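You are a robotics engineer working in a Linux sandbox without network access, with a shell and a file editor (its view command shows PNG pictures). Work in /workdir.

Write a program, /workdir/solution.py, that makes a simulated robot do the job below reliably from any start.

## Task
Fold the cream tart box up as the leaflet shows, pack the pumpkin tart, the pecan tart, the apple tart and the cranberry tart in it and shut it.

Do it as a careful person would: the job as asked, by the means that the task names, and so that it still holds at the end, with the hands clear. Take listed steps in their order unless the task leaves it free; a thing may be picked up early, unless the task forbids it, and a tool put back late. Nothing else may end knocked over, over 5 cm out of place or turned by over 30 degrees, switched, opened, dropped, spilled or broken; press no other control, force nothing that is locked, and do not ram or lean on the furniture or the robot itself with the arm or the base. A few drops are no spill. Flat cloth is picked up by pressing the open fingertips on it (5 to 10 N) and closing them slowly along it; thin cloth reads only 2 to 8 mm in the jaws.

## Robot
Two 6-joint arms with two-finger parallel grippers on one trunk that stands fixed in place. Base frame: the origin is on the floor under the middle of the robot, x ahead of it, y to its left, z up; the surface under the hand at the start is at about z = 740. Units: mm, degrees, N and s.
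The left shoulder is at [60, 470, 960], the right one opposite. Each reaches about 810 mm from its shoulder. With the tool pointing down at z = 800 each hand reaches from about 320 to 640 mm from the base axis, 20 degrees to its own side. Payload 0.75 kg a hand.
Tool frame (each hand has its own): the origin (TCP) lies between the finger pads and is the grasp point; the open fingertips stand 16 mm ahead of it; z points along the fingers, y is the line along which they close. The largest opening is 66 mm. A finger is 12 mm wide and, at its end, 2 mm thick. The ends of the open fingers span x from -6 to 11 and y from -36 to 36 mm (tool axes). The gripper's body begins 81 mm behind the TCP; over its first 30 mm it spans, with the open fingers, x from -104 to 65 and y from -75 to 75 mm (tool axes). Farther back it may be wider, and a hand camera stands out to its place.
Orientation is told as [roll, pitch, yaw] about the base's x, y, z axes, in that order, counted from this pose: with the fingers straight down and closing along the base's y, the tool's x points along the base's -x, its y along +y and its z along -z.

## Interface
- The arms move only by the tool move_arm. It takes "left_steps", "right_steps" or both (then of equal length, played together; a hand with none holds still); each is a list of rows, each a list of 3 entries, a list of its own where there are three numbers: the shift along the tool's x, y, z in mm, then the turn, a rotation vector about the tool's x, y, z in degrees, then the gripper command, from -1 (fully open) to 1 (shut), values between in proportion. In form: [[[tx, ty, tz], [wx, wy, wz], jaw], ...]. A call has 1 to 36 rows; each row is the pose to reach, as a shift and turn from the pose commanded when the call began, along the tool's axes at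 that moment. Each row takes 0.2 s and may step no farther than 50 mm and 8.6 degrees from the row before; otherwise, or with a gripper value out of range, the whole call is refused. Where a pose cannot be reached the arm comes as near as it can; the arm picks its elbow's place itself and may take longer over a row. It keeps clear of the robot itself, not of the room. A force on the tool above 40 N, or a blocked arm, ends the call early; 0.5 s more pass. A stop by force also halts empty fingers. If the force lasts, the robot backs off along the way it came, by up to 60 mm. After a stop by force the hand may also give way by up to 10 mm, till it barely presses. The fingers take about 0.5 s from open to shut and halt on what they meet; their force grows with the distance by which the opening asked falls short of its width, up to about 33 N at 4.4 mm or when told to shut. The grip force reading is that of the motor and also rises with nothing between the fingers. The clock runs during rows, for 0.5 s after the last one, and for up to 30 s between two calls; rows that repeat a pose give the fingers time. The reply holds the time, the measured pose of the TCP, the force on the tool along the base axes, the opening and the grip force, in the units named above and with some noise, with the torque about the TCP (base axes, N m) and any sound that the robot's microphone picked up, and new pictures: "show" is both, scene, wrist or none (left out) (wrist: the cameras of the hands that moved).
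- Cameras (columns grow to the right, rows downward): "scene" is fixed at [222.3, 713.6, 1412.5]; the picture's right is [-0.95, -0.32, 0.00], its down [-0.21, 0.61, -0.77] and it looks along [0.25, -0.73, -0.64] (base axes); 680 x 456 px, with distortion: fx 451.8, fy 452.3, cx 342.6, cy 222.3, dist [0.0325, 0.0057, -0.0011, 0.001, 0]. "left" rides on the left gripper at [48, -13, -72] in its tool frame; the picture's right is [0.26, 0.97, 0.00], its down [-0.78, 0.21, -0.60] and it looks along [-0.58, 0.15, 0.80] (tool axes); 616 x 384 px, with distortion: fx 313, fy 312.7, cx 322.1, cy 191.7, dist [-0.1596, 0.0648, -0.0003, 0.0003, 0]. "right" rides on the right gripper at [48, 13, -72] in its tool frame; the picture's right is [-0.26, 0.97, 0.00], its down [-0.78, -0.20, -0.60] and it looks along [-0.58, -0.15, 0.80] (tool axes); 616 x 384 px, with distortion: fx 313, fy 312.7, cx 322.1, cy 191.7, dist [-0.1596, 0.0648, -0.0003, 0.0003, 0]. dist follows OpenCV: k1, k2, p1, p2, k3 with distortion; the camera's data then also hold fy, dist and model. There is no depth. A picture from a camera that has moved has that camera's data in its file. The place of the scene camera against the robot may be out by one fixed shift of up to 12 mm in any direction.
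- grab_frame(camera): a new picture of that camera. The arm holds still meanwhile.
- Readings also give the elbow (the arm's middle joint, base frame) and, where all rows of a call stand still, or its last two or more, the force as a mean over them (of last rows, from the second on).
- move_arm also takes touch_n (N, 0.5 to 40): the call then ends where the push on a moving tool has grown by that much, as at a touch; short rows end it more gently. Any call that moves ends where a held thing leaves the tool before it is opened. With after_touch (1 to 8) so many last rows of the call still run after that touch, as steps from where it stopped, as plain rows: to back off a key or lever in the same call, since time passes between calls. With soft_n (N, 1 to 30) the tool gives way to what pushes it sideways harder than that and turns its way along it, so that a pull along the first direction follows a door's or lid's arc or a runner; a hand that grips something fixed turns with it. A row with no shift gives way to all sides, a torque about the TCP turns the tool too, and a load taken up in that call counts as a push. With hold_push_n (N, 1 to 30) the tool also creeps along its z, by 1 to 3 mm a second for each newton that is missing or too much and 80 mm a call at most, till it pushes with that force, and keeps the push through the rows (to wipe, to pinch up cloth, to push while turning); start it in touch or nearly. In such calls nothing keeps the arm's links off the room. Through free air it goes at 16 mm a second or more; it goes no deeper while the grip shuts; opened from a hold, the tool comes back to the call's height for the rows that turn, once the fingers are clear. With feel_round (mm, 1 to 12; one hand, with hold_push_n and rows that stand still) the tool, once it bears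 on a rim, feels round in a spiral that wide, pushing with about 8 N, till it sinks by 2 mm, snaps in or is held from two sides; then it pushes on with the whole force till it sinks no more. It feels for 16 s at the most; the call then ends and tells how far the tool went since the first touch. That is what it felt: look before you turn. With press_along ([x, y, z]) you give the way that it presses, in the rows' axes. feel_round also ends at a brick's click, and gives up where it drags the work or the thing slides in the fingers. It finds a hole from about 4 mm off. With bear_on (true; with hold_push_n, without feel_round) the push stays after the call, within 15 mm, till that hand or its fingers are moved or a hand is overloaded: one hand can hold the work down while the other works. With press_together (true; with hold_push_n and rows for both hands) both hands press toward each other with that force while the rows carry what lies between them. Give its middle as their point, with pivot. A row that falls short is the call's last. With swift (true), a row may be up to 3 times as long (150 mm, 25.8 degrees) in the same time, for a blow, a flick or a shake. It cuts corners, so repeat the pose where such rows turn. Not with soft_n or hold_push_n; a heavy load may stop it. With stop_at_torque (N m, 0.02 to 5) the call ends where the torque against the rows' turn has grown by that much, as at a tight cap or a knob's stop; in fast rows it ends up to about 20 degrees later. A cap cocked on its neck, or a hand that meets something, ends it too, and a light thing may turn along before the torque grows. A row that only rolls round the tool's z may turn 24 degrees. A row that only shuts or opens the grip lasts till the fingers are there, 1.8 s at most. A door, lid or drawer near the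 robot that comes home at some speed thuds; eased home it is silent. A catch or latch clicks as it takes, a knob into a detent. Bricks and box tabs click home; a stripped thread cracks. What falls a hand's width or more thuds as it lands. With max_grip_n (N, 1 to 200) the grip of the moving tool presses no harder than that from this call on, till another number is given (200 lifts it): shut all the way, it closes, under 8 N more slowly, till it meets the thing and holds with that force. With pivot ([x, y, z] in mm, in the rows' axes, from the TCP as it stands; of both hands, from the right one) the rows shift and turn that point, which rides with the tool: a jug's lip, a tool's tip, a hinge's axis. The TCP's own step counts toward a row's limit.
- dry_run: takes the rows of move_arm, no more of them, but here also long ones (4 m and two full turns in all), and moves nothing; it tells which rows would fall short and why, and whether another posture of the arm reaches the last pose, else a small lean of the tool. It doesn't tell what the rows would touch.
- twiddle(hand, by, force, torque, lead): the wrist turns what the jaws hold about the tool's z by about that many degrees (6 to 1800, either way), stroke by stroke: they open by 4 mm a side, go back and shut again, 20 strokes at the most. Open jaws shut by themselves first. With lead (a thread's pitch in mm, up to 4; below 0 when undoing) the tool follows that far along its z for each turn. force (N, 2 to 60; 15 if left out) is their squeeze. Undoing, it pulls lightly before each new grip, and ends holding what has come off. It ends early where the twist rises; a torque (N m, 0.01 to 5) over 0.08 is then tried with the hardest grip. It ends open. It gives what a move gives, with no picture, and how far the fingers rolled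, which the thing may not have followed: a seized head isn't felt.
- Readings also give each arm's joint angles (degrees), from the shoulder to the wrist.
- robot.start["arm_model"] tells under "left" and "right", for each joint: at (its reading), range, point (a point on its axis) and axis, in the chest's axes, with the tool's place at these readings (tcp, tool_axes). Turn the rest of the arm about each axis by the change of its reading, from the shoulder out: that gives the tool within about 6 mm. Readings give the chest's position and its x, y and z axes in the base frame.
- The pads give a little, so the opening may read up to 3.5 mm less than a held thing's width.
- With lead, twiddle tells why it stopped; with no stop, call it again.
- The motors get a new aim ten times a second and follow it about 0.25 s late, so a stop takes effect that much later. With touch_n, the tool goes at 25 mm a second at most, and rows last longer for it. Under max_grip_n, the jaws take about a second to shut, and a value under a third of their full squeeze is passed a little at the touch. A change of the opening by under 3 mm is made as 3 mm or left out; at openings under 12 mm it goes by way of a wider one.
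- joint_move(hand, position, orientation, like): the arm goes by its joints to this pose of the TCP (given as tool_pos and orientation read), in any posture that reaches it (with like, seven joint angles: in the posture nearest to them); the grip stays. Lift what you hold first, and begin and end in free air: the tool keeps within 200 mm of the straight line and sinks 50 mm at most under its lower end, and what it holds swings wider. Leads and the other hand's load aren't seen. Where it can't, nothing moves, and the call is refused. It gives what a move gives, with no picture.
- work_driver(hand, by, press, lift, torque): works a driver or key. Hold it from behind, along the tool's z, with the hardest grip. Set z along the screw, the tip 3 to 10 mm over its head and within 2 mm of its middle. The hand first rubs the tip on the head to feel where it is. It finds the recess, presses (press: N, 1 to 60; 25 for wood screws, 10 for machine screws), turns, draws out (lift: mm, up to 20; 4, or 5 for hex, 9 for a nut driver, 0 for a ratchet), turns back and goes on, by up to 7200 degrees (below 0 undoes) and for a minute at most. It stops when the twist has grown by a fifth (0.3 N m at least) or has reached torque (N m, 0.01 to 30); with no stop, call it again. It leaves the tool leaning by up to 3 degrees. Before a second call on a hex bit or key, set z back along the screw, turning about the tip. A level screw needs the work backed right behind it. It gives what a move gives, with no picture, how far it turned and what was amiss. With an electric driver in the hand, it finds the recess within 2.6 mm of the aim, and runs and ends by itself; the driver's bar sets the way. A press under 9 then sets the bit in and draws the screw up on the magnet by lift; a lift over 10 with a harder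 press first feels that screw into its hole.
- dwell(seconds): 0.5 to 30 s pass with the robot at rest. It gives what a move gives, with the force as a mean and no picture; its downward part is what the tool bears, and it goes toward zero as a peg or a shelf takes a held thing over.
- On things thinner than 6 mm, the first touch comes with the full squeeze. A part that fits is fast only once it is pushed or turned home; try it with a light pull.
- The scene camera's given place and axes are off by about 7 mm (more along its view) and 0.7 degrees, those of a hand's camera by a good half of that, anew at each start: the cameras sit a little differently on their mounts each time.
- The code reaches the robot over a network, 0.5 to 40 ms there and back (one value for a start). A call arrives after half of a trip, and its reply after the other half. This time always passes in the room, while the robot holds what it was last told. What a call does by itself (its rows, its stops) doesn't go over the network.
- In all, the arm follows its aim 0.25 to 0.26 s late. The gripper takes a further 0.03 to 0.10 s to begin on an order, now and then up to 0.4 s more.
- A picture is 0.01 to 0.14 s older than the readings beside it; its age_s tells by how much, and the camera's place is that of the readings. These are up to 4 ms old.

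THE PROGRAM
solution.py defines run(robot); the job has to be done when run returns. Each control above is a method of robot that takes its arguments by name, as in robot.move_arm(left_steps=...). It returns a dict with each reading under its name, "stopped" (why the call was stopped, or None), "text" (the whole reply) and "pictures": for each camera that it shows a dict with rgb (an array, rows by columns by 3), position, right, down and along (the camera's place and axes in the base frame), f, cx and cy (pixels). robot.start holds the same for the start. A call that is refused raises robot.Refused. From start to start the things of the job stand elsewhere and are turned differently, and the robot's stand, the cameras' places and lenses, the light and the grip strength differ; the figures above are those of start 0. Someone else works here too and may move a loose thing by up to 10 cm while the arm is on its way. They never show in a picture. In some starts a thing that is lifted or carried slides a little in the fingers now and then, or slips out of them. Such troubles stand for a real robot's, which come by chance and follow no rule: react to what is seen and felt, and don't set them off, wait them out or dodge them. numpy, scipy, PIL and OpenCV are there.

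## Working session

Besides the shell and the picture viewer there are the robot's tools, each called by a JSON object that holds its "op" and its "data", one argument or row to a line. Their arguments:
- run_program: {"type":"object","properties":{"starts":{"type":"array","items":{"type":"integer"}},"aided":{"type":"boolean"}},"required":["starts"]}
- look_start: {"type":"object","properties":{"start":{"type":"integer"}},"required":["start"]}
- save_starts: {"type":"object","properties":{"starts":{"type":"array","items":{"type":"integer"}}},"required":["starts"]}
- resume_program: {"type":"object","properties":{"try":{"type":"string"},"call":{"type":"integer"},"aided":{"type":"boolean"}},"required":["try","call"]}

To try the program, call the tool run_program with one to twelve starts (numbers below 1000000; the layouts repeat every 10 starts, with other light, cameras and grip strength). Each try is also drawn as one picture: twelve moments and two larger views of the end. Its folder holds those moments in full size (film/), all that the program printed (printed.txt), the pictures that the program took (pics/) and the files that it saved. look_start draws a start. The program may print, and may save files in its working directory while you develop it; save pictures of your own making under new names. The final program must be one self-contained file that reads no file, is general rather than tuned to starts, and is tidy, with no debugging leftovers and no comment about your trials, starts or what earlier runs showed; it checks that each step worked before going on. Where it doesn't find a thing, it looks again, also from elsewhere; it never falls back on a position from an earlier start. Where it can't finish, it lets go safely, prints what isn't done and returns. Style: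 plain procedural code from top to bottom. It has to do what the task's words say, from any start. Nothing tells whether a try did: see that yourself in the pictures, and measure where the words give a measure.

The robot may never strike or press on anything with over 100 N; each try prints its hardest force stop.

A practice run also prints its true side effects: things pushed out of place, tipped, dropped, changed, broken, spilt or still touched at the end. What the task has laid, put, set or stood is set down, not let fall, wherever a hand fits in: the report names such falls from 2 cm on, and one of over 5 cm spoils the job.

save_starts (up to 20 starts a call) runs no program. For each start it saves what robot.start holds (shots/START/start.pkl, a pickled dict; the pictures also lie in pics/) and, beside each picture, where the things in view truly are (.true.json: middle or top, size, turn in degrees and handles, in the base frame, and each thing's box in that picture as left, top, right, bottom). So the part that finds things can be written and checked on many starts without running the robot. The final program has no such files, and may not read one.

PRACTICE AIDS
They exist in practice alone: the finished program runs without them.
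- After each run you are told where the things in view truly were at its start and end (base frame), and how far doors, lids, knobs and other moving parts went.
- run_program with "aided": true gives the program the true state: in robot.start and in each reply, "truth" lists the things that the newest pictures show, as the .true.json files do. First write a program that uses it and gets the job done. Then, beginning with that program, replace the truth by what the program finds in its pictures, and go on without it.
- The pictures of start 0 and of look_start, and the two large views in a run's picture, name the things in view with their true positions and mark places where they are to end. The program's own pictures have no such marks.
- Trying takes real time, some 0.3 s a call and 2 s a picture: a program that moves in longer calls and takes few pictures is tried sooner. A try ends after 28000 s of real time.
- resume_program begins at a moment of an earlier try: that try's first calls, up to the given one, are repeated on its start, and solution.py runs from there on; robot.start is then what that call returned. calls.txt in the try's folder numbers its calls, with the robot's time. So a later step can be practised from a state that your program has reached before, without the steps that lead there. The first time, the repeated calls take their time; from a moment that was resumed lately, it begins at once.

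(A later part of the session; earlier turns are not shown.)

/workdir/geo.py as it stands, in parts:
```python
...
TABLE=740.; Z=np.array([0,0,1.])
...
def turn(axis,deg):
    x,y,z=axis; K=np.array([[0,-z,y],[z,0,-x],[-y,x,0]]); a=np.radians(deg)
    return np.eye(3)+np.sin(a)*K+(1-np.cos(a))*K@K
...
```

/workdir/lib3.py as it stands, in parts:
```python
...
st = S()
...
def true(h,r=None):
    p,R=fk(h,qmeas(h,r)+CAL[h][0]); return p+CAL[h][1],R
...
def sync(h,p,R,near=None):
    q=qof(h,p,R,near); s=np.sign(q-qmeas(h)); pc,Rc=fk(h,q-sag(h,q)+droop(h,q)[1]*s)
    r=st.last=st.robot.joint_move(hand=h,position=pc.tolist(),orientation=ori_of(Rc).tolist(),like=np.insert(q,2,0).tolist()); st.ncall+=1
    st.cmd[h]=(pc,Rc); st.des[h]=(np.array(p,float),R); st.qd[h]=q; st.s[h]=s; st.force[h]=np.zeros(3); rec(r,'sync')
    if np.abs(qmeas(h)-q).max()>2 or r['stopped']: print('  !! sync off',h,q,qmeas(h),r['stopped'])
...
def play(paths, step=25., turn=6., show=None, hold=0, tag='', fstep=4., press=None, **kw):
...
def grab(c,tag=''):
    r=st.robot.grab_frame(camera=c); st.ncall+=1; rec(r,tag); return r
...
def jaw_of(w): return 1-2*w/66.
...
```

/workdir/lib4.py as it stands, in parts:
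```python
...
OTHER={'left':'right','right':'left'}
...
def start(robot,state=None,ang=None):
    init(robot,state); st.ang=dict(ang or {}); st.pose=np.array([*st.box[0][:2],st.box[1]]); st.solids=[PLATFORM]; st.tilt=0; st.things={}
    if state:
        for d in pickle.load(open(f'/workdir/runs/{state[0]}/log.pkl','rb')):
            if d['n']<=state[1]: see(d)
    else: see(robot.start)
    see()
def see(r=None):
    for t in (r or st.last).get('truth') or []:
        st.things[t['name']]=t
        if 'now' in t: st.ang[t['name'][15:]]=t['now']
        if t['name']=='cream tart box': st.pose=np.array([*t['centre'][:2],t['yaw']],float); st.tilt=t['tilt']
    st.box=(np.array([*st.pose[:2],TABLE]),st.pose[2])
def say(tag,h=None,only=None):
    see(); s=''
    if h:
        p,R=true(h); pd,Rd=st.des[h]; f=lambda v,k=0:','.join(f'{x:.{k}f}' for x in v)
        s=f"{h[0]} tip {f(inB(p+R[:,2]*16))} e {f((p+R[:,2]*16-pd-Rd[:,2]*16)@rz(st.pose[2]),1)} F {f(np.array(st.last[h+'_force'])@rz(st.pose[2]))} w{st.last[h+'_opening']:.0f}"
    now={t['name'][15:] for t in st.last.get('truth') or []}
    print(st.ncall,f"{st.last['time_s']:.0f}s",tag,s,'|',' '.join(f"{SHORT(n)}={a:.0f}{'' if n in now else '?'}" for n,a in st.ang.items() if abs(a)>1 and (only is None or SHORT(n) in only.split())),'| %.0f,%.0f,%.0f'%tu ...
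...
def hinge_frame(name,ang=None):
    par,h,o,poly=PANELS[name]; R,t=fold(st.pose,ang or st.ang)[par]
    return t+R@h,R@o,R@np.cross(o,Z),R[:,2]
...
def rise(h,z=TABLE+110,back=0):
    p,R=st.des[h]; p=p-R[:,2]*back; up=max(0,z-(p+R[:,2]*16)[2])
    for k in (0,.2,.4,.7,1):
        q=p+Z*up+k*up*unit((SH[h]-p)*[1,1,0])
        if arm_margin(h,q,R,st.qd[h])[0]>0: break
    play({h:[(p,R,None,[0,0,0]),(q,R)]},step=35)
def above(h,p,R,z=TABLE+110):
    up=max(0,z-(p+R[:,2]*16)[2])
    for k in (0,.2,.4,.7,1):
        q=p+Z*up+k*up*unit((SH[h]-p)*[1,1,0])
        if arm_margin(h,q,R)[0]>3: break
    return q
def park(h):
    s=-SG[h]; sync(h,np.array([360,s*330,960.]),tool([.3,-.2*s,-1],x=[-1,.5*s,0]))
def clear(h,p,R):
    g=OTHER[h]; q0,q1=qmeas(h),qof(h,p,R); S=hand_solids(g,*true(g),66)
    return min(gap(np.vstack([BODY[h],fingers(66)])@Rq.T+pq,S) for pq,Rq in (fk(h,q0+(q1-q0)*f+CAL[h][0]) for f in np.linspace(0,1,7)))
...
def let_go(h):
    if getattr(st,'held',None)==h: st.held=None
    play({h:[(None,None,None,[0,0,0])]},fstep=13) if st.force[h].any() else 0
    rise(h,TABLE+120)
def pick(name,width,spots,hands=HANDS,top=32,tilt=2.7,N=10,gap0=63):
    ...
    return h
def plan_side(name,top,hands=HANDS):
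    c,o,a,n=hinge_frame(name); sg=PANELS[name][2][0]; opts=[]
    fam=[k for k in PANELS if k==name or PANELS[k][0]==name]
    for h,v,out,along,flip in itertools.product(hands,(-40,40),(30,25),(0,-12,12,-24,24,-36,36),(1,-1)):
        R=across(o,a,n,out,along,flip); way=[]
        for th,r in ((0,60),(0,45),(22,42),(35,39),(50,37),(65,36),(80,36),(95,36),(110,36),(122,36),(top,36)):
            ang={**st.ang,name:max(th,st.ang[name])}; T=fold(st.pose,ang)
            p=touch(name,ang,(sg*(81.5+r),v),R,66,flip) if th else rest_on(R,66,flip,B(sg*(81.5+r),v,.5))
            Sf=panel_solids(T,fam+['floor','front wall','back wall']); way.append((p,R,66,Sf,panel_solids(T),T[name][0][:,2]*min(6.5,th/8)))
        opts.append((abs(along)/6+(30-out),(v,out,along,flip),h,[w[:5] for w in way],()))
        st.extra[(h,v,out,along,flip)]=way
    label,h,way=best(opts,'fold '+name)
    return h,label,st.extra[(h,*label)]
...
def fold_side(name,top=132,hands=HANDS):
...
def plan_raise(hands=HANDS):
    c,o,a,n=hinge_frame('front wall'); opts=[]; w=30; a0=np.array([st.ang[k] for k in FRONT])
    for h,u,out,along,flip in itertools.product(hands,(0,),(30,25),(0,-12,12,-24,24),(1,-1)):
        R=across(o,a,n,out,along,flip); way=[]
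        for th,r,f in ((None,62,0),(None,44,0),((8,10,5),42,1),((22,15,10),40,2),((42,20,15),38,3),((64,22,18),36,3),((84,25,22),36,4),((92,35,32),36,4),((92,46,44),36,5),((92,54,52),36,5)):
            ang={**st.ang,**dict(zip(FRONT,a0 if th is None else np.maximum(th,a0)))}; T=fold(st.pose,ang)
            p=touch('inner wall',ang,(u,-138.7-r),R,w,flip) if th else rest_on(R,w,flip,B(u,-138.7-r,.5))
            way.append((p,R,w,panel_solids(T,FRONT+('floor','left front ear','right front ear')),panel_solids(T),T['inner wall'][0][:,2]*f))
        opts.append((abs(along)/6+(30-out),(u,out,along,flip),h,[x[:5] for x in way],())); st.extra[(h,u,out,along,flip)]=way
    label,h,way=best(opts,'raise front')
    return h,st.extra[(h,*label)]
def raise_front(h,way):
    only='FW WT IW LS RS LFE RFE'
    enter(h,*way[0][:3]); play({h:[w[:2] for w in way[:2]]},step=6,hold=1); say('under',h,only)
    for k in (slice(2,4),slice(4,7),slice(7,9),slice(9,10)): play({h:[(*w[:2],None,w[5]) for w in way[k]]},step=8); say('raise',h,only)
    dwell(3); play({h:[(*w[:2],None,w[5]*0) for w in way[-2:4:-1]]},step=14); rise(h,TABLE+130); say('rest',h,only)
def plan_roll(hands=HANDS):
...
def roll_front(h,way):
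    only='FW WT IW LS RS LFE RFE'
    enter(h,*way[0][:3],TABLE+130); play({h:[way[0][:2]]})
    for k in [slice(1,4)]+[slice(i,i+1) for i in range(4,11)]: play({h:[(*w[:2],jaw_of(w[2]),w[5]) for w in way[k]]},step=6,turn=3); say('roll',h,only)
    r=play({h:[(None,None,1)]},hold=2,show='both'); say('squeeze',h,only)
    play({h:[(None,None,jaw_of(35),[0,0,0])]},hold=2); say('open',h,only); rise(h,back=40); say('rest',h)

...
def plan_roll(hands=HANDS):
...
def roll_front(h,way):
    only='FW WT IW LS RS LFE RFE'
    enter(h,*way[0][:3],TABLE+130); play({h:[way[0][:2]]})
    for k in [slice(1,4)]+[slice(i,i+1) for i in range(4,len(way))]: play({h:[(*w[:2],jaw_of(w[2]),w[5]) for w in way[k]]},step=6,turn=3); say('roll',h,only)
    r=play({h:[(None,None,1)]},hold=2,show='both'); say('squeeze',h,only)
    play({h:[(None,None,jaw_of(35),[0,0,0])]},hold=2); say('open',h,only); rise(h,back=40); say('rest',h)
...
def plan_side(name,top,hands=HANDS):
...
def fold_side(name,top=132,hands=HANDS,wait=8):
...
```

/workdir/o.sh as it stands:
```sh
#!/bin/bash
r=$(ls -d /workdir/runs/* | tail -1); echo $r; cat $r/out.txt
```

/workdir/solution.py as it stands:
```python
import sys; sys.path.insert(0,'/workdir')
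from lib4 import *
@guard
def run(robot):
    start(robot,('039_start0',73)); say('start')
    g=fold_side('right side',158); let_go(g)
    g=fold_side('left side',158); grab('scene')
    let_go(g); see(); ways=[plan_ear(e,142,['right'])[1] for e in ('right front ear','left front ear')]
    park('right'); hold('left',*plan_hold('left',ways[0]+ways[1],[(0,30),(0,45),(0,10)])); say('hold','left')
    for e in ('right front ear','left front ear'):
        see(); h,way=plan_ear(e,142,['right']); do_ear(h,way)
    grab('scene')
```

{"op": "resume_program", "data": {
  "try": "039_start0",
  "call": 73,
  "aided": true
}}

```text
start 0: the program ran to its end; ended at 403 s after 14 calls; force stops 0; side effects: none; picture: runs/047_start0/film.png
truly, at the start (base frame, mm): cream tart box middle [425.0, 19.0, 741.0], turned 13.0 degrees; pumpkin tart middle [360.0, -273.0, 762.0], turned -77.0 degrees; cream tart box inside top [424.0, 21.0, 743.0], turned 13.0 degrees; pecan tart middle [379.0, -356.0, 762.0], turned -37.0 degrees; apple tart middle [454.0, -252.0, 762.0], turned 3.0 degrees; cranberry tart middle [472.0, -335.0, 762.0], turned 43.0 degrees; cream tart box left side middle [321.0, -5.0, 741.0], turned to 0.0 degrees (shut 90.0, open 0.0); cream tart box left front ear middle [345.0, -110.0, 741.0], turned to -0.0 degrees (shut 90.0, open 0.0); cream tart box left back ear middle [296.0, 99.0, 741.0], turned to 0.0 degrees (shut 90.0, open 0.0); cream tart box front wall middle [449.0, -85.0, 741.0], turned to -0.0 degrees (shut 90.0, open 0.0); cream tart box back wall middle [400.0, 124.0, 741.0], turned to -0.0 degrees (shut 90.0, open 0.0); cream tart box wall top middle [456.0, -113.0, 741.0], turned to -0.0 degrees (shut 90.0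, open 0.0); cream tart box inner wall middle [463.0, -141.0, 741.0], turned to -0.0 degrees (shut 90.0, open 0.0); cream tart box left lid wing middle [282.0, 204.0, 741.0], turned to 0.0 degrees (shut 90.0, open 0.0); serving board middle [416.0, -304.0, 746.0], turned -77.0 degrees; cream tart box right side middle [529.0, 44.0, 741.0], turned to -0.0 degrees (shut 90.0, open 0.0)
truly, at the end (base frame, mm): cream tart box middle [379.0, 98.0, 742.0], turned 15.0 degrees; cream tart box inside top [379.0, 100.0, 743.0], turned 15.0 degrees; pecan tart middle [379.0, -356.0, 762.0], turned -37.0 degrees; cranberry tart middle [472.0, -335.0, 762.0], turned 43.0 degrees; cream tart box right side middle [458.0, 120.0, 767.0], turned to 89.8 degrees (shut 90.0, open 0.0); cream tart box right back ear middle [442.0, 223.0, 767.0], turned to -25.0 degrees (shut 90.0, open 0.0); cream tart box front wall middle [407.0, -5.0, 742.0], turned to 0.0 degrees (shut 90.0, open 0.0); cream tart box right front ear middle [497.0, 22.0, 767.0], turned to -25.0 degrees (shut 90.0, open 0.0); cream tart box left side middle [296.0, 75.0, 767.0], turned to 78.5 degrees (shut 90.0, open 0.0); cream tart box left front ear middle [324.0, -28.0, 767.0], turned to -0.0 degrees (shut 90.0, open 0.0); cream tart box wall top middle [415.0, -33.0, 742.0], turned to -0.0 degrees (shut 90.0, open 0.0); cream tart box back wall middle [351.0, 202.0, 742.0], turned to -0.0 degrees (shut 90.0, open 0.0); cream tart box inner wall middle [423.0, -60.0, 742.0], turned to 0.0 degrees (shut 90.0, open 0.0); cream tart box left back ear middle [267.0, 178.0, 766.0], turned to 0.0 degrees (shut 90.0, open 0.0); cream tart box right lid wing middle [416.0, 329.0, 742.0], turned to 0.0 degrees (shut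 90.0, open 0.0); cream tart box lid middle [324.0, 300.0, 741.0], turned to 0.0 degrees (shut 90.0, open 0.0)
truly, parts that move: cream tart box left side turns from 90 (shut) to 0 (open) degrees: 0 at the start, 0 to 78.5 on the way, 78.5 at the end; cream tart box left front ear turns from 90 (shut) to 0 (open) degrees: -0 at the start, -0 to -0 on the way, -0 at the end; cream tart box left back ear turns from 90 (shut) to 0 (open) degrees: 0 at the start, 0 to 0 on the way, 0 at the end; cream tart box front wall turns from 90 (shut) to 0 (open) degrees: -0 at the start, -0 to 0.2 on the way, 0 at the end; cream tart box back wall turns from 90 (shut) to 0 (open) degrees: -0 at the start, -0 to -0 on the way, -0 at the end; cream tart box wall top turns from 90 (shut) to 0 (open) degrees: -0 at the start, -0 to -0 on the way, -0 at the end; cream tart box inner wall turns from 90 (shut) to 0 (open) degrees: -0 at the start, -0 to -0 on the way, 0 at the end; cream tart box left lid wing turns from 90 (shut) to 0 (open) degrees: 0 at the start, 0 to 0 on the way, 0 at the end
```

```bash
cd /workdir; ./o.sh
```

```text
/workdir/runs/047_start0
73 366s start  | LS=78 RS=18 | 379,98,15 
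   plan fold right side left (40, 30, -24, 1) margin 30 
   plan hold right (10, -45, 25, 30, 90) margin 30 
77 377s hold r tip 11,-46,3 e -1.4,-0.1,-1.1 F 6,4,18 w0 | LS=78 RS=18 | 379,98,15 
   plan fold right side left (40, 30, -24, 1) margin 30 
80 382s under l tip 99,38,22 e 0.2,-0.0,1.2 F 5,-4,-2 w66 | LS=78 RS=18 | 379,98,15 
81 387s over l tip 23,37,42 e 3.3,-0.9,5.4 F 6,1,15 w65 | LS=78 RS=145 RFE=-22 RBE=-22 | 379,98,15 
82 396s held l tip 19,37,38 e -0.5,-0.2,0.9 F 6,-2,9 w66 | LS=78 RS=153 RFE=-53 RBE=-53 | 379,98,15 
84 399s rest l tip 64,36,111 e 1.3,-1.8,1.4 F 0,-1,-2 w66 | LS=78 RS=90 RFE=-25 RBE=-25 | 379,98,15 
   plan fold left side left (-40, 25, -12, -1) margin 29 
Traceback (most recent call last):
  File "/workdir/lib3.py", line 130, in run
    try: f(robot)
         ~^^^^^^^
  File "solution.py", line 7, in run
    g=fold_side('left side',158); grab('scene')
  File "/workdir/lib4.py", line 280, in fold_side
    sync(h,above(h,*way[0][:2]),way[0][1]); hold(g,*plan_hold(g,way,[(sg*10,v*45),(-sg*10,v*50),(-sg*30,v*50),(0,v*65)])); say('hold',g)
    ~~~~^^^^^^^^^^^^^^^^^^^^^^^^^^^^^^^^^^
  File "/workdir/lib3.py", line 46, in sync
    r=st.last=st.robot.joint_move(hand=h,position=pc.tolist(),orientation=ori_of(Rc).tolist(),like=np.insert(q,2,0).tolist()); st.ncall+=1
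              ~~~~~~~~~~~~~~~~~~~^^^^^^^^^^^^^^^^^^^^^^^^^^^^^^^^^^^^^^^^^^^^^^^^^^^^^^^^^^^^^^^^^^^^^^^^^^^^^^^^^^^^^^^^^^^^
Refused: it found no way there; nothing moved
```

```bash
cd /workdir; cat >> lib4.py <<'E'
def fly(h,p,R,z=TABLE+110):
    free=getattr(st,'held',None)!=OTHER[h]
    if free and min(clear(h,above(h,p,R,z),R),clear(h,p,R))<30: park(OTHER[h])
    try: sync(h,above(h,p,R,z),R)
    except st.robot.Refused:
        st.ncall+=0; print('  !! refused',h)
        if free: park(OTHER[h])
        park(h); sync(h,above(h,p,R,z),R)
def enter(h,p,R,w,z=TABLE+110):
    fly(h,p,R,z); play({h:[(None,None,jaw_of(w)),(p+Z*15,R)]},step=35)
E
sed -i 's/    sync(h,above(h,\*way\[0\]\[:2\]),way\[0\]\[1\]); hold(g/    fly(h,*way[0][:2]); hold(g/' lib4.py
tail -4 runs/047_start0/calls.txt | cut -c1-150
python - <<'E'
s=open('solution.py').read()
s=s.replace("('039_start0',73)","('047_start0',86)").replace("    g=fold_side('right side',158); let_go(g)\n","").replace("'left side',158","'left side',156")
open('solution.py','w').write(s)
E
```

```text
83 397.8 s move_arm
84 398.9 s move_arm
85 399.9 s move_arm
86 401.4 s move_arm
```

{"op": "resume_program", "data": {
  "try": "047_start0",
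  "call": 86,
  "aided": true
}}

```text
start 0: the program ran to its end; ended at 407 s after 2 calls; force stops 0; side effects: none; picture: runs/048_start0/film.png
truly, at the start (base frame, mm): cream tart box middle [425.0, 19.0, 741.0], turned 13.0 degrees; pumpkin tart middle [360.0, -273.0, 762.0], turned -77.0 degrees; cream tart box inside top [424.0, 21.0, 743.0], turned 13.0 degrees; pecan tart middle [379.0, -356.0, 762.0], turned -37.0 degrees; apple tart middle [454.0, -252.0, 762.0], turned 3.0 degrees; cranberry tart middle [472.0, -335.0, 762.0], turned 43.0 degrees; cream tart box left side middle [321.0, -5.0, 741.0], turned to 0.0 degrees (shut 90.0, open 0.0); cream tart box left front ear middle [345.0, -110.0, 741.0], turned to -0.0 degrees (shut 90.0, open 0.0); cream tart box left back ear middle [296.0, 99.0, 741.0], turned to 0.0 degrees (shut 90.0, open 0.0); cream tart box front wall middle [449.0, -85.0, 741.0], turned to -0.0 degrees (shut 90.0, open 0.0); cream tart box back wall middle [400.0, 124.0, 741.0], turned to -0.0 degrees (shut 90.0, open 0.0); cream tart box wall top middle [456.0, -113.0, 741.0], turned to -0.0 degrees (shut 90.0, open 0.0); cream tart box inner wall middle [463.0, -141.0, 741.0], turned to -0.0 degrees (shut 90.0, open 0.0); cream tart box left lid wing middle [282.0, 204.0, 741.0], turned to 0.0 degrees (shut 90.0, open 0.0); serving board middle [416.0, -304.0, 746.0], turned -77.0 degrees; cream tart box right side middle [529.0, 44.0, 741.0], turned to -0.0 degrees (shut 90.0, open 0.0)
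truly, at the end (base frame, mm): cream tart box middle [379.0, 98.0, 742.0], turned 15.0 degrees; pumpkin tart middle [360.0, -273.0, 762.0], turned -77.0 degrees; cream tart box inside top [379.0, 100.0, 743.0], turned 15.0 degrees; pecan tart middle [379.0, -356.0, 762.0], turned -37.0 degrees; apple tart middle [454.0, -252.0, 762.0], turned 3.0 degrees; cranberry tart middle [472.0, -335.0, 762.0], turned 43.0 degrees; cream tart box left side middle [296.0, 75.0, 767.0], turned to 78.5 degrees (shut 90.0, open 0.0); cream tart box left front ear middle [324.0, -28.0, 767.0], turned to -0.0 degrees (shut 90.0, open 0.0); cream tart box front wall middle [407.0, -5.0, 742.0], turned to 0.0 degrees (shut 90.0, open 0.0); cream tart box wall top middle [415.0, -33.0, 742.0], turned to -0.0 degrees (shut 90.0, open 0.0); cream tart box left back ear middle [267.0, 178.0, 766.0], turned to 0.0 degrees (shut 90.0, open 0.0); cream tart box inner wall middle [423.0, -60.0, 742.0], turned to 0.0 degrees (shut 90.0, open 0.0); cream tart box right side middle [458.0, 120.0, 767.0], turned to 89.8 degrees (shut 90.0, open 0.0); cream tart box right front ear middle [497.0, 22.0, 767.0], turned to -25.0 degrees (shut 90.0, open 0.0); cream tart box back wall middle [351.0, 202.0, 742.0], turned to -0.0 degrees (shut 90.0, open 0.0); serving board middle [416.0, -304.0, 746.0], turned -77.0 degrees
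truly, parts that move: cream tart box left side turns from 90 (shut) to 0 (open) degrees: 0 at the start, 0 to 78.5 on the way, 78.5 at the end; cream tart box left front ear turns from 90 (shut) to 0 (open) degrees: -0 at the start, -0 to -0 on the way, -0 at the end; cream tart box left back ear turns from 90 (shut) to 0 (open) degrees: 0 at the start, 0 to 0 on the way, 0 at the end; cream tart box front wall turns from 90 (shut) to 0 (open) degrees: -0 at the start, -0 to 0.2 on the way, 0 at the end; cream tart box back wall turns from 90 (shut) to 0 (open) degrees: -0 at the start, -0 to -0 on the way, -0 at the end; cream tart box wall top turns from 90 (shut) to 0 (open) degrees: -0 at the start, -0 to -0 on the way, -0 at the end; cream tart box inner wall turns from 90 (shut) to 0 (open) degrees: -0 at the start, -0 to -0 on the way, 0 at the end; cream tart box left lid wing turns from 90 (shut) to 0 (open) degrees: 0 at the start, 0 to 0 on the way, 0 at the end
```

```bash
cd /workdir; ./o.sh
```

```text
/workdir/runs/048_start0
86 401s start  | RS=90 RBE=-25 RFE=-25 LS=78 | 379,98,15 
   plan fold left side left (-40, 25, -12, -1) margin 29 
   plan hold right (-10, 45, 0, 45, 90) margin -0 {'table': (12, 0), 'body': (-1, 0), 'other': (-31, 0), 'sing': (0, 0)}
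Traceback (most recent call last):
  File "/workdir/lib3.py", line 130, in run
    try: f(robot)
         ~^^^^^^^
  File "solution.py", line 6, in run
    g=fold_side('left side',156); grab('scene')
  File "/workdir/lib4.py", line 280, in fold_side
    fly(h,*way[0][:2]); hold(g,*plan_hold(g,way,[(sg*10,v*45),(-sg*10,v*50),(-sg*30,v*50),(0,v*65)])); say('hold',g)
                                ~~~~~~~~~^^^^^^^^^^^^^^^^^^^^^^^^^^^^^^^^^^^^^^^^^^^^^^^^^^^^^^^^^^^
  File "/workdir/lib4.py", line 113, in plan_hold
    return best(opts,'hold')[2][0][:2]
           ~~~~^^^^^^^^^^^^^
  File "/workdir/lib4.py", line 61, in best
    if top[1]<0: raise RuntimeError('no plan '+tag)
                 ^^^^^^^^^^^^^^^^^^^^^^^^^^^^^^^^^^
RuntimeError: no plan hold
```

```bash
cd /workdir; sed -i 's/itertools.product(hands,(-40,40),(30,25),(0,-12,12,-24,24,-36,36),(1,-1)):\n        R=across/XX/' lib4.py; python - <<'E'
s=open('lib4.py').read()
i=s.rindex('def plan_side')
s=s[:i]+s[i:].replace("for h,v,out,along,flip in itertools.product(hands,(-40,40),(30,25),(0,-12,12,-24,24,-36,36),(1,-1)):","for h,v,out,along,flip in itertools.product(hands,(-40,40),(30,25,20),(0,-12,12,-24,24,-36,36),(1,-1)):\n        if (v>0)!=(h=='left'): continue",1)
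open('lib4.py','w').write(s)
E
```

```text
(no output)
```

{"op": "resume_program", "data": {
  "try": "047_start0",
  "call": 86,
  "aided": true
}}

```text
start 0: the program ran to its end; ended at 484 s after 33 calls; force stops 0; side effects: tart box is still touched; picture: runs/049_start0/film.png
truly, at the start (base frame, mm): cream tart box middle [425.0, 19.0, 741.0], turned 13.0 degrees; pumpkin tart middle [360.0, -273.0, 762.0], turned -77.0 degrees; cream tart box inside top [424.0, 21.0, 743.0], turned 13.0 degrees; pecan tart middle [379.0, -356.0, 762.0], turned -37.0 degrees; apple tart middle [454.0, -252.0, 762.0], turned 3.0 degrees; cranberry tart middle [472.0, -335.0, 762.0], turned 43.0 degrees; cream tart box left side middle [321.0, -5.0, 741.0], turned to 0.0 degrees (shut 90.0, open 0.0); cream tart box left front ear middle [345.0, -110.0, 741.0], turned to -0.0 degrees (shut 90.0, open 0.0); cream tart box left back ear middle [296.0, 99.0, 741.0], turned to 0.0 degrees (shut 90.0, open 0.0); cream tart box front wall middle [449.0, -85.0, 741.0], turned to -0.0 degrees (shut 90.0, open 0.0); cream tart box back wall middle [400.0, 124.0, 741.0], turned to -0.0 degrees (shut 90.0, open 0.0); cream tart box wall top middle [456.0, -113.0, 741.0], turned to -0.0 degrees (shut 90.0, open 0.0); cream tart box inner wall middle [463.0, -141.0, 741.0], turned to -0.0 degrees (shut 90.0, open 0.0); cream tart box left lid wing middle [282.0, 204.0, 741.0], turned to 0.0 degrees (shut 90.0, open 0.0); serving board middle [416.0, -304.0, 746.0], turned -77.0 degrees; cream tart box right side middle [529.0, 44.0, 741.0], turned to -0.0 degrees (shut 90.0, open 0.0)
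truly, at the end (base frame, mm): cream tart box middle [380.0, 99.0, 741.0], turned 16.0 degrees; cream tart box inside top [379.0, 100.0, 743.0], turned 16.0 degrees; pecan tart middle [379.0, -356.0, 762.0], turned -37.0 degrees; apple tart middle [454.0, -252.0, 762.0], turned 3.0 degrees; cranberry tart middle [472.0, -335.0, 762.0], turned 43.0 degrees; cream tart box back wall middle [351.0, 202.0, 741.0], turned to 0.0 degrees (shut 90.0, open 0.0); cream tart box right side middle [461.0, 122.0, 767.0], turned to 82.2 degrees (shut 90.0, open 0.0); cream tart box left side middle [298.0, 76.0, 767.0], turned to 83.8 degrees (shut 90.0, open 0.0); cream tart box left front ear middle [348.0, 8.0, 770.0], turned to 87.7 degrees (shut 90.0, open 0.0); cream tart box right back ear middle [445.0, 225.0, 765.0], turned to -25.0 degrees (shut 90.0, open 0.0); cream tart box left back ear middle [257.0, 172.0, 765.0], turned to -30.2 degrees (shut 90.0, open 0.0); cream tart box right front ear middle [456.0, 33.0, 771.0], turned to 79.5 degrees (shut 90.0, open 0.0); cream tart box front wall middle [408.0, -5.0, 741.0], turned to -0.0 degrees (shut 90.0, open 0.0); cream tart box wall top middle [416.0, -32.0, 742.0], turned to 0.0 degrees (shut 90.0, open 0.0); cream tart box inner wall middle [424.0, -60.0, 742.0], turned to 0.0 degrees (shut 90.0, open 0.0); cream tart box lid middle [324.0, 300.0, 741.0], turned to -0.0 degrees (shut 90.0, open 0.0)
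truly, parts that move: cream tart box left side turns from 90 (shut) to 0 (open) degrees: 0 at the start, 0 to 154.3 on the way, 83.8 at the end; cream tart box left front ear turns from 90 (shut) to 0 (open) degrees: -0 at the start, -57.2 to 153 on the way, 87.7 at the end; cream tart box left back ear turns from 90 (shut) to 0 (open) degrees: 0 at the start, -57.2 to 0 on the way, -30.2 at the end; cream tart box front wall turns from 90 (shut) to 0 (open) degrees: -0 at the start, -0 to -0 on the way, -0 at the end; cream tart box back wall turns from 90 (shut) to 0 (open) degrees: -0 at the start, -0 to -0 on the way, 0 at the end; cream tart box wall top turns from 90 (shut) to 0 (open) degrees: -0 at the start, -0 to -0 on the way, 0 at the end; cream tart box inner wall turns from 90 (shut) to 0 (open) degrees: -0 at the start, -0 to -0 on the way, 0 at the end; cream tart box left lid wing turns from 90 (shut) to 0 (open) degrees: 0 at the start, 0 to 0 on the way, 0 at the end
```

```bash
cd /workdir; ./o.sh
```

```text
/workdir/runs/049_start0
86 401s start  | RS=90 RBE=-25 RFE=-25 LS=78 | 379,98,15 
   plan fold left side right (-40, 25, -12, -1) margin 29 
   plan hold left (10, 50, -50, 30, -90) margin 30 
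90 412s hold l tip 10,50,2 e -1.9,0.7,-1.7 F -2,-1,18 w0 | RS=90 RBE=-25 RFE=-25 LS=78 | 379,98,15 
   plan fold left side right (-40, 25, -12, -1) margin 29 
93 416s under r tip -63,-43,51 e 0.3,-0.3,-0.3 F -3,-4,2 w66 | RS=90 RBE=-25 RFE=-25? LS=78 | 379,98,15 
94 420s over r tip -18,-45,36 e -0.5,-2.3,3.2 F -11,-7,17 w66 | RS=90 RBE=-25 RFE=-25 LS=148 LBE=-32 LFE=-32 | 379,98,15 
95 428s held r tip -16,-46,34 e 2.1,-3.3,0.7 F -4,1,9 w66 | RS=90 RBE=-25 RFE=-25 LS=154 LBE=-57 LFE=-57 | 379,98,15 
97 432s rest r tip -60,-43,110 e -0.2,-0.9,0.5 F 1,0,-3 w66 | RS=90 RBE=-25 RFE=-25 LS=92 LBE=-30 LFE=-30 | 379,98,15 
   plan fold right front ear right (36, -8, 0, 1) margin 14 {'q2': (14, 0)}
   plan fold left front ear right (20, 8, 0, 1) margin 30 
   plan hold left (0, 30, -25, 45, -40) margin 21 
104 448s hold l tip 0,30,8 e -1.5,1.1,-0.6 F 1,-1,20 w0 | RS=90 RBE=-25 RFE=-25 LS=92 LBE=-30 LFE=-30 | 379,98,15 
   plan fold right front ear right (36, -8, 0, 1) margin 14 {'q2': (14, 0)}
107 455s early r tip 37,-122,18 e 1.4,-1.0,0.6 F 6,3,-3 w66 | RS=90 RBE=-25 RFE=21 LS=92 LBE=-30 LFE=-30 | 379,98,15 
108 458s over r tip 18,-46,19 e 2.3,-1.2,1.2 F -5,-3,1 w66 | RS=82 RBE=-25 RFE=139 LS=92 LBE=-30 LFE=-30 | 379,98,15 
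111 466s rest r tip 12,-104,110 e 0.9,-0.1,0.0 F -0,-0,-3 w66 | RS=82 RBE=-25 RFE=80 LS=92 LBE=-30 LFE=-30 | 379,98,15 
   plan fold left front ear right (4, 8, 20, 1) margin 7 {'finger': (7, 6)}
114 474s early r tip -42,-108,27 e -1.9,1.2,-0.7 F -3,-3,0 w66 | RS=82 RBE=-25 RFE=80 LS=91 LBE=-30 LFE=14 | 379,98,15 
115 477s over r tip -12,-38,28 e -4.1,4.6,0.6 F -5,-6,2 w66 | RS=82 RBE=-25 RFE=80 LS=91 LBE=-30 LFE=153 | 380,99,16 
118 484s rest r tip -17,-93,109 e 0.5,0.6,-0.7 F 0,1,-2 w66 | RS=82 RBE=-25 RFE=80 LS=84 LBE=-30 LFE=88 | 380,99,16 
```

```bash
cd /workdir; cat >> lib4.py <<'E'
def nudge(name,hands):
    see(); h,label,way=plan_side(name,91,hands); way=[way[0],way[-1]]
    enter(h,*way[0][:3]); play({h:[way[0][:2],way[1][:2]]},step=6,hold=1); say('in',h); play({h:[way[0][:2]]}); rise(h); say('nudged')
E
cat > solution.py <<'E'
import sys; sys.path.insert(0,'/workdir')
from lib4 import *
@guard
def run(robot):
    start(robot,('049_start0',119)); say('start'); st.held='left'
    nudge('left side',['right']); nudge('right side',['right'])
    pick('inner wall',48.5,(-0,10,-10),['right'],gap0=62,top=26)
    raise_front(*plan_raise(['right'])); see()
    roll_front(*plan_roll(['right'])); grab('scene')
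E
python - <<'E'
s=open('/workdir/lib4.py').read()
s=s.replace("((92,35,32),36,4),((92,46,44),36,5),((92,54,52),36,5)):","((88,35,25),36,4),((89,42,28),36,5),((89,48,30),36,5)):").replace("((84,25,22),36,4)","((82,25,20),36,4)")
open('/workdir/lib4.py','w').write(s)
E
```

```text
(no output)
```

{"op": "resume_program", "data": {
  "try": "049_start0",
  "call": 119,
  "aided": true
}}

```text
start 0: the program ran to its end; ended at 492 s after 5 calls; force stops 0; side effects: tart box is still touched; picture: runs/050_start0/film.png
truly, at the start (base frame, mm): cream tart box middle [425.0, 19.0, 741.0], turned 13.0 degrees; pumpkin tart middle [360.0, -273.0, 762.0], turned -77.0 degrees; cream tart box inside top [424.0, 21.0, 743.0], turned 13.0 degrees; pecan tart middle [379.0, -356.0, 762.0], turned -37.0 degrees; apple tart middle [454.0, -252.0, 762.0], turned 3.0 degrees; cranberry tart middle [472.0, -335.0, 762.0], turned 43.0 degrees; cream tart box left side middle [321.0, -5.0, 741.0], turned to 0.0 degrees (shut 90.0, open 0.0); cream tart box left front ear middle [345.0, -110.0, 741.0], turned to -0.0 degrees (shut 90.0, open 0.0); cream tart box left back ear middle [296.0, 99.0, 741.0], turned to 0.0 degrees (shut 90.0, open 0.0); cream tart box front wall middle [449.0, -85.0, 741.0], turned to -0.0 degrees (shut 90.0, open 0.0); cream tart box back wall middle [400.0, 124.0, 741.0], turned to -0.0 degrees (shut 90.0, open 0.0); cream tart box wall top middle [456.0, -113.0, 741.0], turned to -0.0 degrees (shut 90.0, open 0.0); cream tart box inner wall middle [463.0, -141.0, 741.0], turned to -0.0 degrees (shut 90.0, open 0.0); cream tart box left lid wing middle [282.0, 204.0, 741.0], turned to 0.0 degrees (shut 90.0, open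 0.0); serving board middle [416.0, -304.0, 746.0], turned -77.0 degrees; cream tart box right side middle [529.0, 44.0, 741.0], turned to -0.0 degrees (shut 90.0, open 0.0)
truly, at the end (base frame, mm): cream tart box middle [380.0, 99.0, 741.0], turned 16.0 degrees; pumpkin tart middle [360.0, -273.0, 762.0], turned -77.0 degrees; cream tart box inside top [379.0, 100.0, 743.0], turned 16.0 degrees; pecan tart middle [379.0, -356.0, 762.0], turned -37.0 degrees; apple tart middle [454.0, -252.0, 762.0], turned 3.0 degrees; cranberry tart middle [472.0, -335.0, 762.0], turned 43.0 degrees; cream tart box back wall middle [351.0, 202.0, 741.0], turned to 0.0 degrees (shut 90.0, open 0.0); cream tart box left side middle [301.0, 77.0, 767.0], turned to 91.0 degrees (shut 90.0, open 0.0); cream tart box right side middle [461.0, 122.0, 767.0], turned to 82.2 degrees (shut 90.0, open 0.0); cream tart box left front ear middle [351.0, 8.0, 767.0], turned to 87.7 degrees (shut 90.0, open 0.0); cream tart box left back ear middle [260.0, 172.0, 767.0], turned to -30.2 degrees (shut 90.0, open 0.0); cream tart box right back ear middle [445.0, 225.0, 765.0], turned to -25.0 degrees (shut 90.0, open 0.0); cream tart box right front ear middle [456.0, 33.0, 771.0], turned to 79.5 degrees (shut 90.0, open 0.0); cream tart box front wall middle [408.0, -5.0, 741.0], turned to -0.0 degrees (shut 90.0, open 0.0); cream tart box lid middle [324.0, 300.0, 741.0], turned to -0.0 degrees (shut 90.0, open 0.0); cream tart box wall top middle [416.0, -32.0, 741.0], turned to 0.0 degrees (shut 90.0, open 0.0)
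truly, parts that move: cream tart box left side turns from 90 (shut) to 0 (open) degrees: 0 at the start, 0 to 154.3 on the way, 91 at the end; cream tart box left front ear turns from 90 (shut) to 0 (open) degrees: -0 at the start, -57.2 to 153 on the way, 87.7 at the end; cream tart box left back ear turns from 90 (shut) to 0 (open) degrees: 0 at the start, -57.2 to 0 on the way, -30.2 at the end; cream tart box front wall turns from 90 (shut) to 0 (open) degrees: -0 at the start, -0 to -0 on the way, -0 at the end; cream tart box back wall turns from 90 (shut) to 0 (open) degrees: -0 at the start, -0 to -0 on the way, 0 at the end; cream tart box wall top turns from 90 (shut) to 0 (open) degrees: -0 at the start, -0 to -0 on the way, 0 at the end; cream tart box inner wall turns from 90 (shut) to 0 (open) degrees: -0 at the start, -0 to -0 on the way, 0 at the end; cream tart box left lid wing turns from 90 (shut) to 0 (open) degrees: 0 at the start, 0 to 0 on the way, 0 at the end
```

```bash
cd /workdir; ./o.sh
```

```text
/workdir/runs/050_start0
119 484s start  | RS=82 RBE=-25 RFE=80 LS=84 LFE=88 LBE=-30 | 380,99,16 
   plan fold left side right (-40, 25, 0, -1) margin 30 
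122 490s in r tip -54,-42,53 e -1.3,0.9,-0.7 F -4,-5,1 w66 | RS=82 RBE=-25 RFE=80 LS=91 LFE=88 LBE=-30 | 380,99,16 
124 492s nudged  | RS=82 RBE=-25 RFE=80 LS=91 LFE=88 LBE=-30 | 380,99,16 
   plan fold right side right (-40, 20, 36, 1) margin -159 {'reach': (-62, 0)}
Traceback (most recent call last):
  File "/workdir/lib3.py", line 130, in run
    try: f(robot)
         ~^^^^^^^
  File "solution.py", line 6, in run
    nudge('left side',['right']); nudge('right side',['right'])
                                  ~~~~~^^^^^^^^^^^^^^^^^^^^^^^^
  File "/workdir/lib4.py", line 299, in nudge
    see(); h,label,way=plan_side(name,91,hands); way=[way[0],way[-1]]
                       ~~~~~~~~~^^^^^^^^^^^^^^^
  File "/workdir/lib4.py", line 277, in plan_side
    label,h,way=best(opts,'fold '+name)
                ~~~~^^^^^^^^^^^^^^^^^^^
  File "/workdir/lib4.py", line 61, in best
    if top[1]<0: raise RuntimeError('no plan '+tag)
                 ^^^^^^^^^^^^^^^^^^^^^^^^^^^^^^^^^^
RuntimeError: no plan fold right side
```

```bash
cd /workdir; python - <<'E'
s=open('lib4.py').read()
i=s.rindex('def plan_side')
s=s[:i]+s[i:].replace("(30,25,20),(0,-12,12,-24,24,-36,36)","(30,25,20) if top>100 else (20,10,0,-10,-20),(0,-12,12,-24,24,-36,36)",1).replace("opts.append((abs(along)/6+(30-out),","opts.append((abs(along)/6+(30-out)*(1 if top>100 else .1),",1)
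open('lib4.py','w').write(s)
s=open('solution.py').read()
s=s.replace("('049_start0',119)","('050_start0',124)").replace("nudge('left side',['right']); ","")
open('solution.py','w').write(s)
E
```

```text
(no output)
```

{"op": "resume_program", "data": {
  "try": "050_start0",
  "call": 124,
  "aided": true
}}

```text
start 0: the program ran to its end; ended at 571 s after 46 calls; force stops 0; side effects: none; picture: runs/051_start0/film.png
truly, at the start (base frame, mm): cream tart box middle [425.0, 19.0, 741.0], turned 13.0 degrees; pumpkin tart middle [360.0, -273.0, 762.0], turned -77.0 degrees; cream tart box inside top [424.0, 21.0, 743.0], turned 13.0 degrees; pecan tart middle [379.0, -356.0, 762.0], turned -37.0 degrees; apple tart middle [454.0, -252.0, 762.0], turned 3.0 degrees; cranberry tart middle [472.0, -335.0, 762.0], turned 43.0 degrees; cream tart box left side middle [321.0, -5.0, 741.0], turned to 0.0 degrees (shut 90.0, open 0.0); cream tart box left front ear middle [345.0, -110.0, 741.0], turned to -0.0 degrees (shut 90.0, open 0.0); cream tart box left back ear middle [296.0, 99.0, 741.0], turned to 0.0 degrees (shut 90.0, open 0.0); cream tart box front wall middle [449.0, -85.0, 741.0], turned to -0.0 degrees (shut 90.0, open 0.0); cream tart box back wall middle [400.0, 124.0, 741.0], turned to -0.0 degrees (shut 90.0, open 0.0); cream tart box wall top middle [456.0, -113.0, 741.0], turned to -0.0 degrees (shut 90.0, open 0.0); cream tart box inner wall middle [463.0, -141.0, 741.0], turned to -0.0 degrees (shut 90.0, open 0.0); cream tart box left lid wing middle [282.0, 204.0, 741.0], turned to 0.0 degrees (shut 90.0, open 0.0); serving board middle [416.0, -304.0, 746.0], turned -77.0 degrees; cream tart box right side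 middle [529.0, 44.0, 741.0], turned to -0.0 degrees (shut 90.0, open 0.0)
truly, at the end (base frame, mm): cream tart box middle [380.0, 99.0, 742.0], turned 16.0 degrees; pumpkin tart middle [360.0, -273.0, 762.0], turned -77.0 degrees; cream tart box inside top [380.0, 101.0, 743.0], turned 16.0 degrees; pecan tart middle [379.0, -356.0, 762.0], turned -37.0 degrees; apple tart middle [454.0, -252.0, 762.0], turned 3.0 degrees; cream tart box inner wall middle [405.0, 11.0, 804.0], turned to 33.8 degrees (shut 90.0, open 0.0); cream tart box back wall middle [351.0, 203.0, 741.0], turned to -0.0 degrees (shut 90.0, open 0.0); cream tart box wall top middle [411.0, -8.0, 785.0], turned to 55.1 degrees (shut 90.0, open 0.0); cream tart box right side middle [458.0, 122.0, 767.0], turned to 89.9 degrees (shut 90.0, open 0.0); cream tart box left side middle [302.0, 77.0, 767.0], turned to 90.4 degrees (shut 90.0, open 0.0); cream tart box front wall middle [407.0, 6.0, 762.0], turned to 51.6 degrees (shut 90.0, open 0.0); cream tart box left front ear middle [352.0, 9.0, 767.0], turned to 87.8 degrees (shut 90.0, open 0.0); cream tart box right back ear middle [441.0, 225.0, 767.0], turned to -25.0 degrees (shut 90.0, open 0.0); cream tart box right front ear middle [452.0, 37.0, 767.0], turned to 87.2 degrees (shut 90.0, open 0.0); cream tart box left back ear middle [260.0, 172.0, 767.0], turned to -30.2 degrees (shut 90.0, open 0.0); cream tart box lid middle [323.0, 301.0, 741.0], turned to 0.0 degrees (shut 90.0, open 0.0)
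truly, parts that move: cream tart box left side turns from 90 (shut) to 0 (open) degrees: 0 at the start, 0 to 91 on the way, 90.4 at the end; cream tart box left front ear turns from 90 (shut) to 0 (open) degrees: -0 at the start, -0 to 109.1 on the way, 87.8 at the end; cream tart box left back ear turns from 90 (shut) to 0 (open) degrees: 0 at the start, -30.2 to 0 on the way, -30.2 at the end; cream tart box front wall turns from 90 (shut) to 0 (open) degrees: -0 at the start, -0.1 to 91.2 on the way, 51.6 at the end; cream tart box back wall turns from 90 (shut) to 0 (open) degrees: -0 at the start, -0 to -0 on the way, -0 at the end; cream tart box wall top turns from 90 (shut) to 0 (open) degrees: -0 at the start, -0 to 97.6 on the way, 55.1 at the end; cream tart box inner wall turns from 90 (shut) to 0 (open) degrees: -0 at the start, -0 to 65.1 on the way, 33.8 at the end; cream tart box left lid wing turns from 90 (shut) to 0 (open) degrees: 0 at the start, 0 to 0 on the way, 0 at the end
```

```bash
cd /workdir; ./o.sh
```

```text
/workdir/runs/051_start0
124 492s start  | RS=82 LS=91 LFE=88 RBE=-25 LBE=-30 RFE=80 | 380,99,16 
   plan fold right side right (-40, -20, 36, 1) margin 15 
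127 498s in r tip 57,-43,26 e 1.4,-1.5,-0.9 F 6,3,-3 w66 | RS=88 LS=91 LFE=88 RBE=-25 LBE=-30 RFE=64 | 380,99,16 
129 500s nudged  | RS=87 LS=91 LFE=88 RBE=-25 LBE=-30 RFE=63 | 380,99,16 
   plan pick inner wall right (0, 20, -1) margin 12 {'finger': (12, 3)}
133 506s pressed tq 0.92 tilt 2.6 ff 0 r tip 1,-160,5 e -1.7,-2.0,0.7 F -2,-1,26 w66 | RS=87 LS=91 LFE=88 RBE=-25 LBE=-30 RFE=63 | 380,99,16 
134 507s sweep 2.2 tq -0.43 tilt 1.9 ff 0 r tip 0,-161,4 e -2.3,-2.6,-0.6 F 0,-0,17 w66 | RS=87 LS=91 LFE=88 RBE=-25 LBE=-30 RFE=63 | 380,99,16 
135 513s grip tq -0.33 tilt 2.3 ff 9 r tip -0,-158,4 e -2.7,-0.0,-0.1 F 0,-0,20 w60 | RS=87 LS=91 LFE=88 RBE=-25 LBE=-30 RFE=63 | 380,99,16 
136 515s turn tq -0.73 tilt -12.5 ff 8 r tip -1,-156,12 e -3.1,0.9,-1.0 F -0,-1,18 w59 | RS=87 LS=91 LFE=88 RBE=-25 LBE=-30 RFE=63 WT=9 IW=8 | 380,99,16 
137 516s back tq -0.75 tilt 1.5 ff 0 r tip -0,-161,4 e -2.7,-2.7,-0.2 F -6,-5,27 w65 | RS=87 LS=91 LFE=88 RBE=-25 LBE=-30 RFE=63 WT=1 | 380,99,16 
138 522s grip tq -0.70 tilt 2.2 ff 9 r tip -0,-159,4 e -2.4,-0.3,-0.0 F -3,-3,22 w59 | RS=87 LS=91 LFE=88 RBE=-25 LBE=-30 RFE=64 WT=1 | 380,99,16 
139 525s turn tq -0.38 tilt -26.0 ff 6 r tip -1,-157,17 e -3.1,-2.0,-2.1 F -0,-0,18 w52 | RS=87 LS=91 LFE=88 RBE=-25 LBE=-30 RFE=64 WT=17 IW=14 | 380,99,16 
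142 529s picked  | RS=87 LS=91 LFE=88 RBE=-25 LBE=-30 RFE=64 WT=2 IW=1 | 380,100,16 
   plan raise front right (0, 30, 0, -1) margin 29 
145 534s under r tip 5,-173,9 e 2.1,-3.5,-0.3 F -5,-4,2 w30 | RS=87 LS=91 LFE=88 RFE=64 WT=3 IW=2 | 380,100,16 
146 537s raise r tip 5,-155,59 e 2.8,-4.2,0.4 F -1,-3,-4 w30 | RS=84 LS=91 LFE=88 RFE=65 FW=19 WT=14 IW=12 | 380,100,16 
147 540s raise r tip 1,-54,93 e -1.1,-0.9,-1.8 F -6,-6,1 w30 | RS=79 LS=91 LFE=90 RFE=92 FW=91 WT=14 IW=11 | 380,100,16 
148 542s raise r tip 2,-37,78 e -0.5,-4.5,-1.4 F -7,-6,5 w30 | RS=80 LS=90 LFE=109 RFE=97 FW=91 WT=41 IW=23 | 380,100,16 
149 542s raise r tip 3,-33,74 e 0.2,-3.0,-0.6 F -5,-6,6 w30 | RS=82 LS=90 LFE=109 RFE=98 FW=91 WT=49 IW=23 | 380,100,16 
152 549s rest r tip 3,-85,131 e 0.3,-0.7,1.5 F 1,-0,-3 w30 | RS=82 LS=90 LFE=88 RFE=81 FW=51 WT=26 IW=10 | 380,100,16 
   plan roll front right (20, 12, -1) margin 30 
156 556s roll r tip 2,-88,80 e -0.5,-0.5,-2.2 F -4,-3,1 w66 | RS=82 LS=90 LFE=90 RFE=89 FW=88 WT=32 IW=11 | 380,100,16 
157 558s roll r tip 2,-74,69 e -0.1,-0.9,-0.4 F -4,-5,2 w66 | RS=82 LS=90 LFE=90 RFE=95 FW=90 WT=43 IW=16 | 380,100,16 
158 559s roll r tip 2,-70,63 e -0.1,0.6,2.0 F -4,-3,3 w66 | RS=82 LS=90 LFE=90 RFE=96 FW=90 WT=50 IW=19 | 380,100,16 
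159 560s roll r tip 2,-68,58 e -0.0,0.6,2.2 F -3,-3,4 w59 | RS=83 LS=90 LFE=90 RFE=97 FW=90 WT=55 IW=20 | 380,100,16 
160 561s roll r tip 3,-65,52 e 0.2,2.7,3.4 F -2,-1,5 w54 | RS=84 LS=90 LFE=90 RFE=97 FW=90 WT=63 IW=22 | 380,100,16 
161 562s roll r tip 3,-63,42 e 0.1,4.2,3.6 F -1,0,5 w51 | RS=87 LS=90 LFE=90 RFE=94 FW=89 WT=77 IW=22 | 380,100,16 
162 563s roll r tip 2,-68,34 e -0.0,0.4,2.3 F -5,-3,4 w39 | RS=90 LS=90 LFE=90 RFE=90 FW=88 WT=97 IW=23 | 380,100,16 
163 564s roll r tip 4,-70,32 e 1.4,0.3,4.5 F -6,-4,5 w27 | RS=90 LS=90 LFE=90 RFE=90 FW=88 WT=98 IW=41 | 380,100,16 
  !!  stopped in row 2 (right hand): the held thing left the tool; the commanded pose is now the measured one []
  !!  stopped in row 1 (right hand): the held thing left the tool; the commanded pose is now the measured one []
166 567s roll r tip 3,-74,29 e 1.9,-0.4,5.0 F -3,-2,6 w19 | RS=90 LS=90 LFE=90 RFE=90 FW=89 WT=97 IW=62 | 381,100,16 
167 568s squeeze r tip 4,-74,29 e 2.2,-0.2,4.9 F -6,-5,7 w17 | RS=90 LS=90 LFE=90 RFE=90? FW=89 WT=95 IW=65 | 381,100,16 
168 570s open r tip 2,-70,29 e 0.5,3.9,5.5 F -3,-3,2 w35 | RS=90 LS=90 LFE=90 RFE=90? FW=88 WT=90 IW=51 | 381,100,16 
169 571s rest r tip -7,-76,107 e -0.9,-1.3,-2.5 F 1,-0,-3 w35 | RS=90 LS=90 LFE=88 RBE=-25 LBE=-30 RFE=90? FW=52 WT=55 IW=34 | 380,99,16 
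```

```bash
cd /workdir; cat > solution.py <<'E'
import sys; sys.path.insert(0,'/workdir')
from lib4 import *
@guard
def run(robot):
    start(robot,('051_start0',167)); say('start'); st.held='left'; h='right'; only='FW WT IW LS RS LFE RFE'
    print(st.last['right_finger_force'])
    c,o,a,n=hinge_frame('front wall'); p,R=true(h); w=st.last[h+'_opening']; s=np.sign(R[:,1]@o)
    P=p+R@[2.5,s*w/2,16]; st.des[h]=(p,R); st.force[h]=np.zeros(3)
    for out in (5,10,15,20,10,0,-8):
        w=st.last[h+'_opening']; Q=turn(a,-out)@R
        play({h:[(P-Q@[2.5,s*w/2,16],Q)]},turn=2.5,hold=1); say(f'out {out} ff {st.last["right_finger_force"]}',h,only)
    play({h:[(None,None,jaw_of(35),[0,0,0])]},hold=2); say('open',h,only); rise(h,back=40); say('rest',h); grab('right')
E
```

```text
(no output)
```

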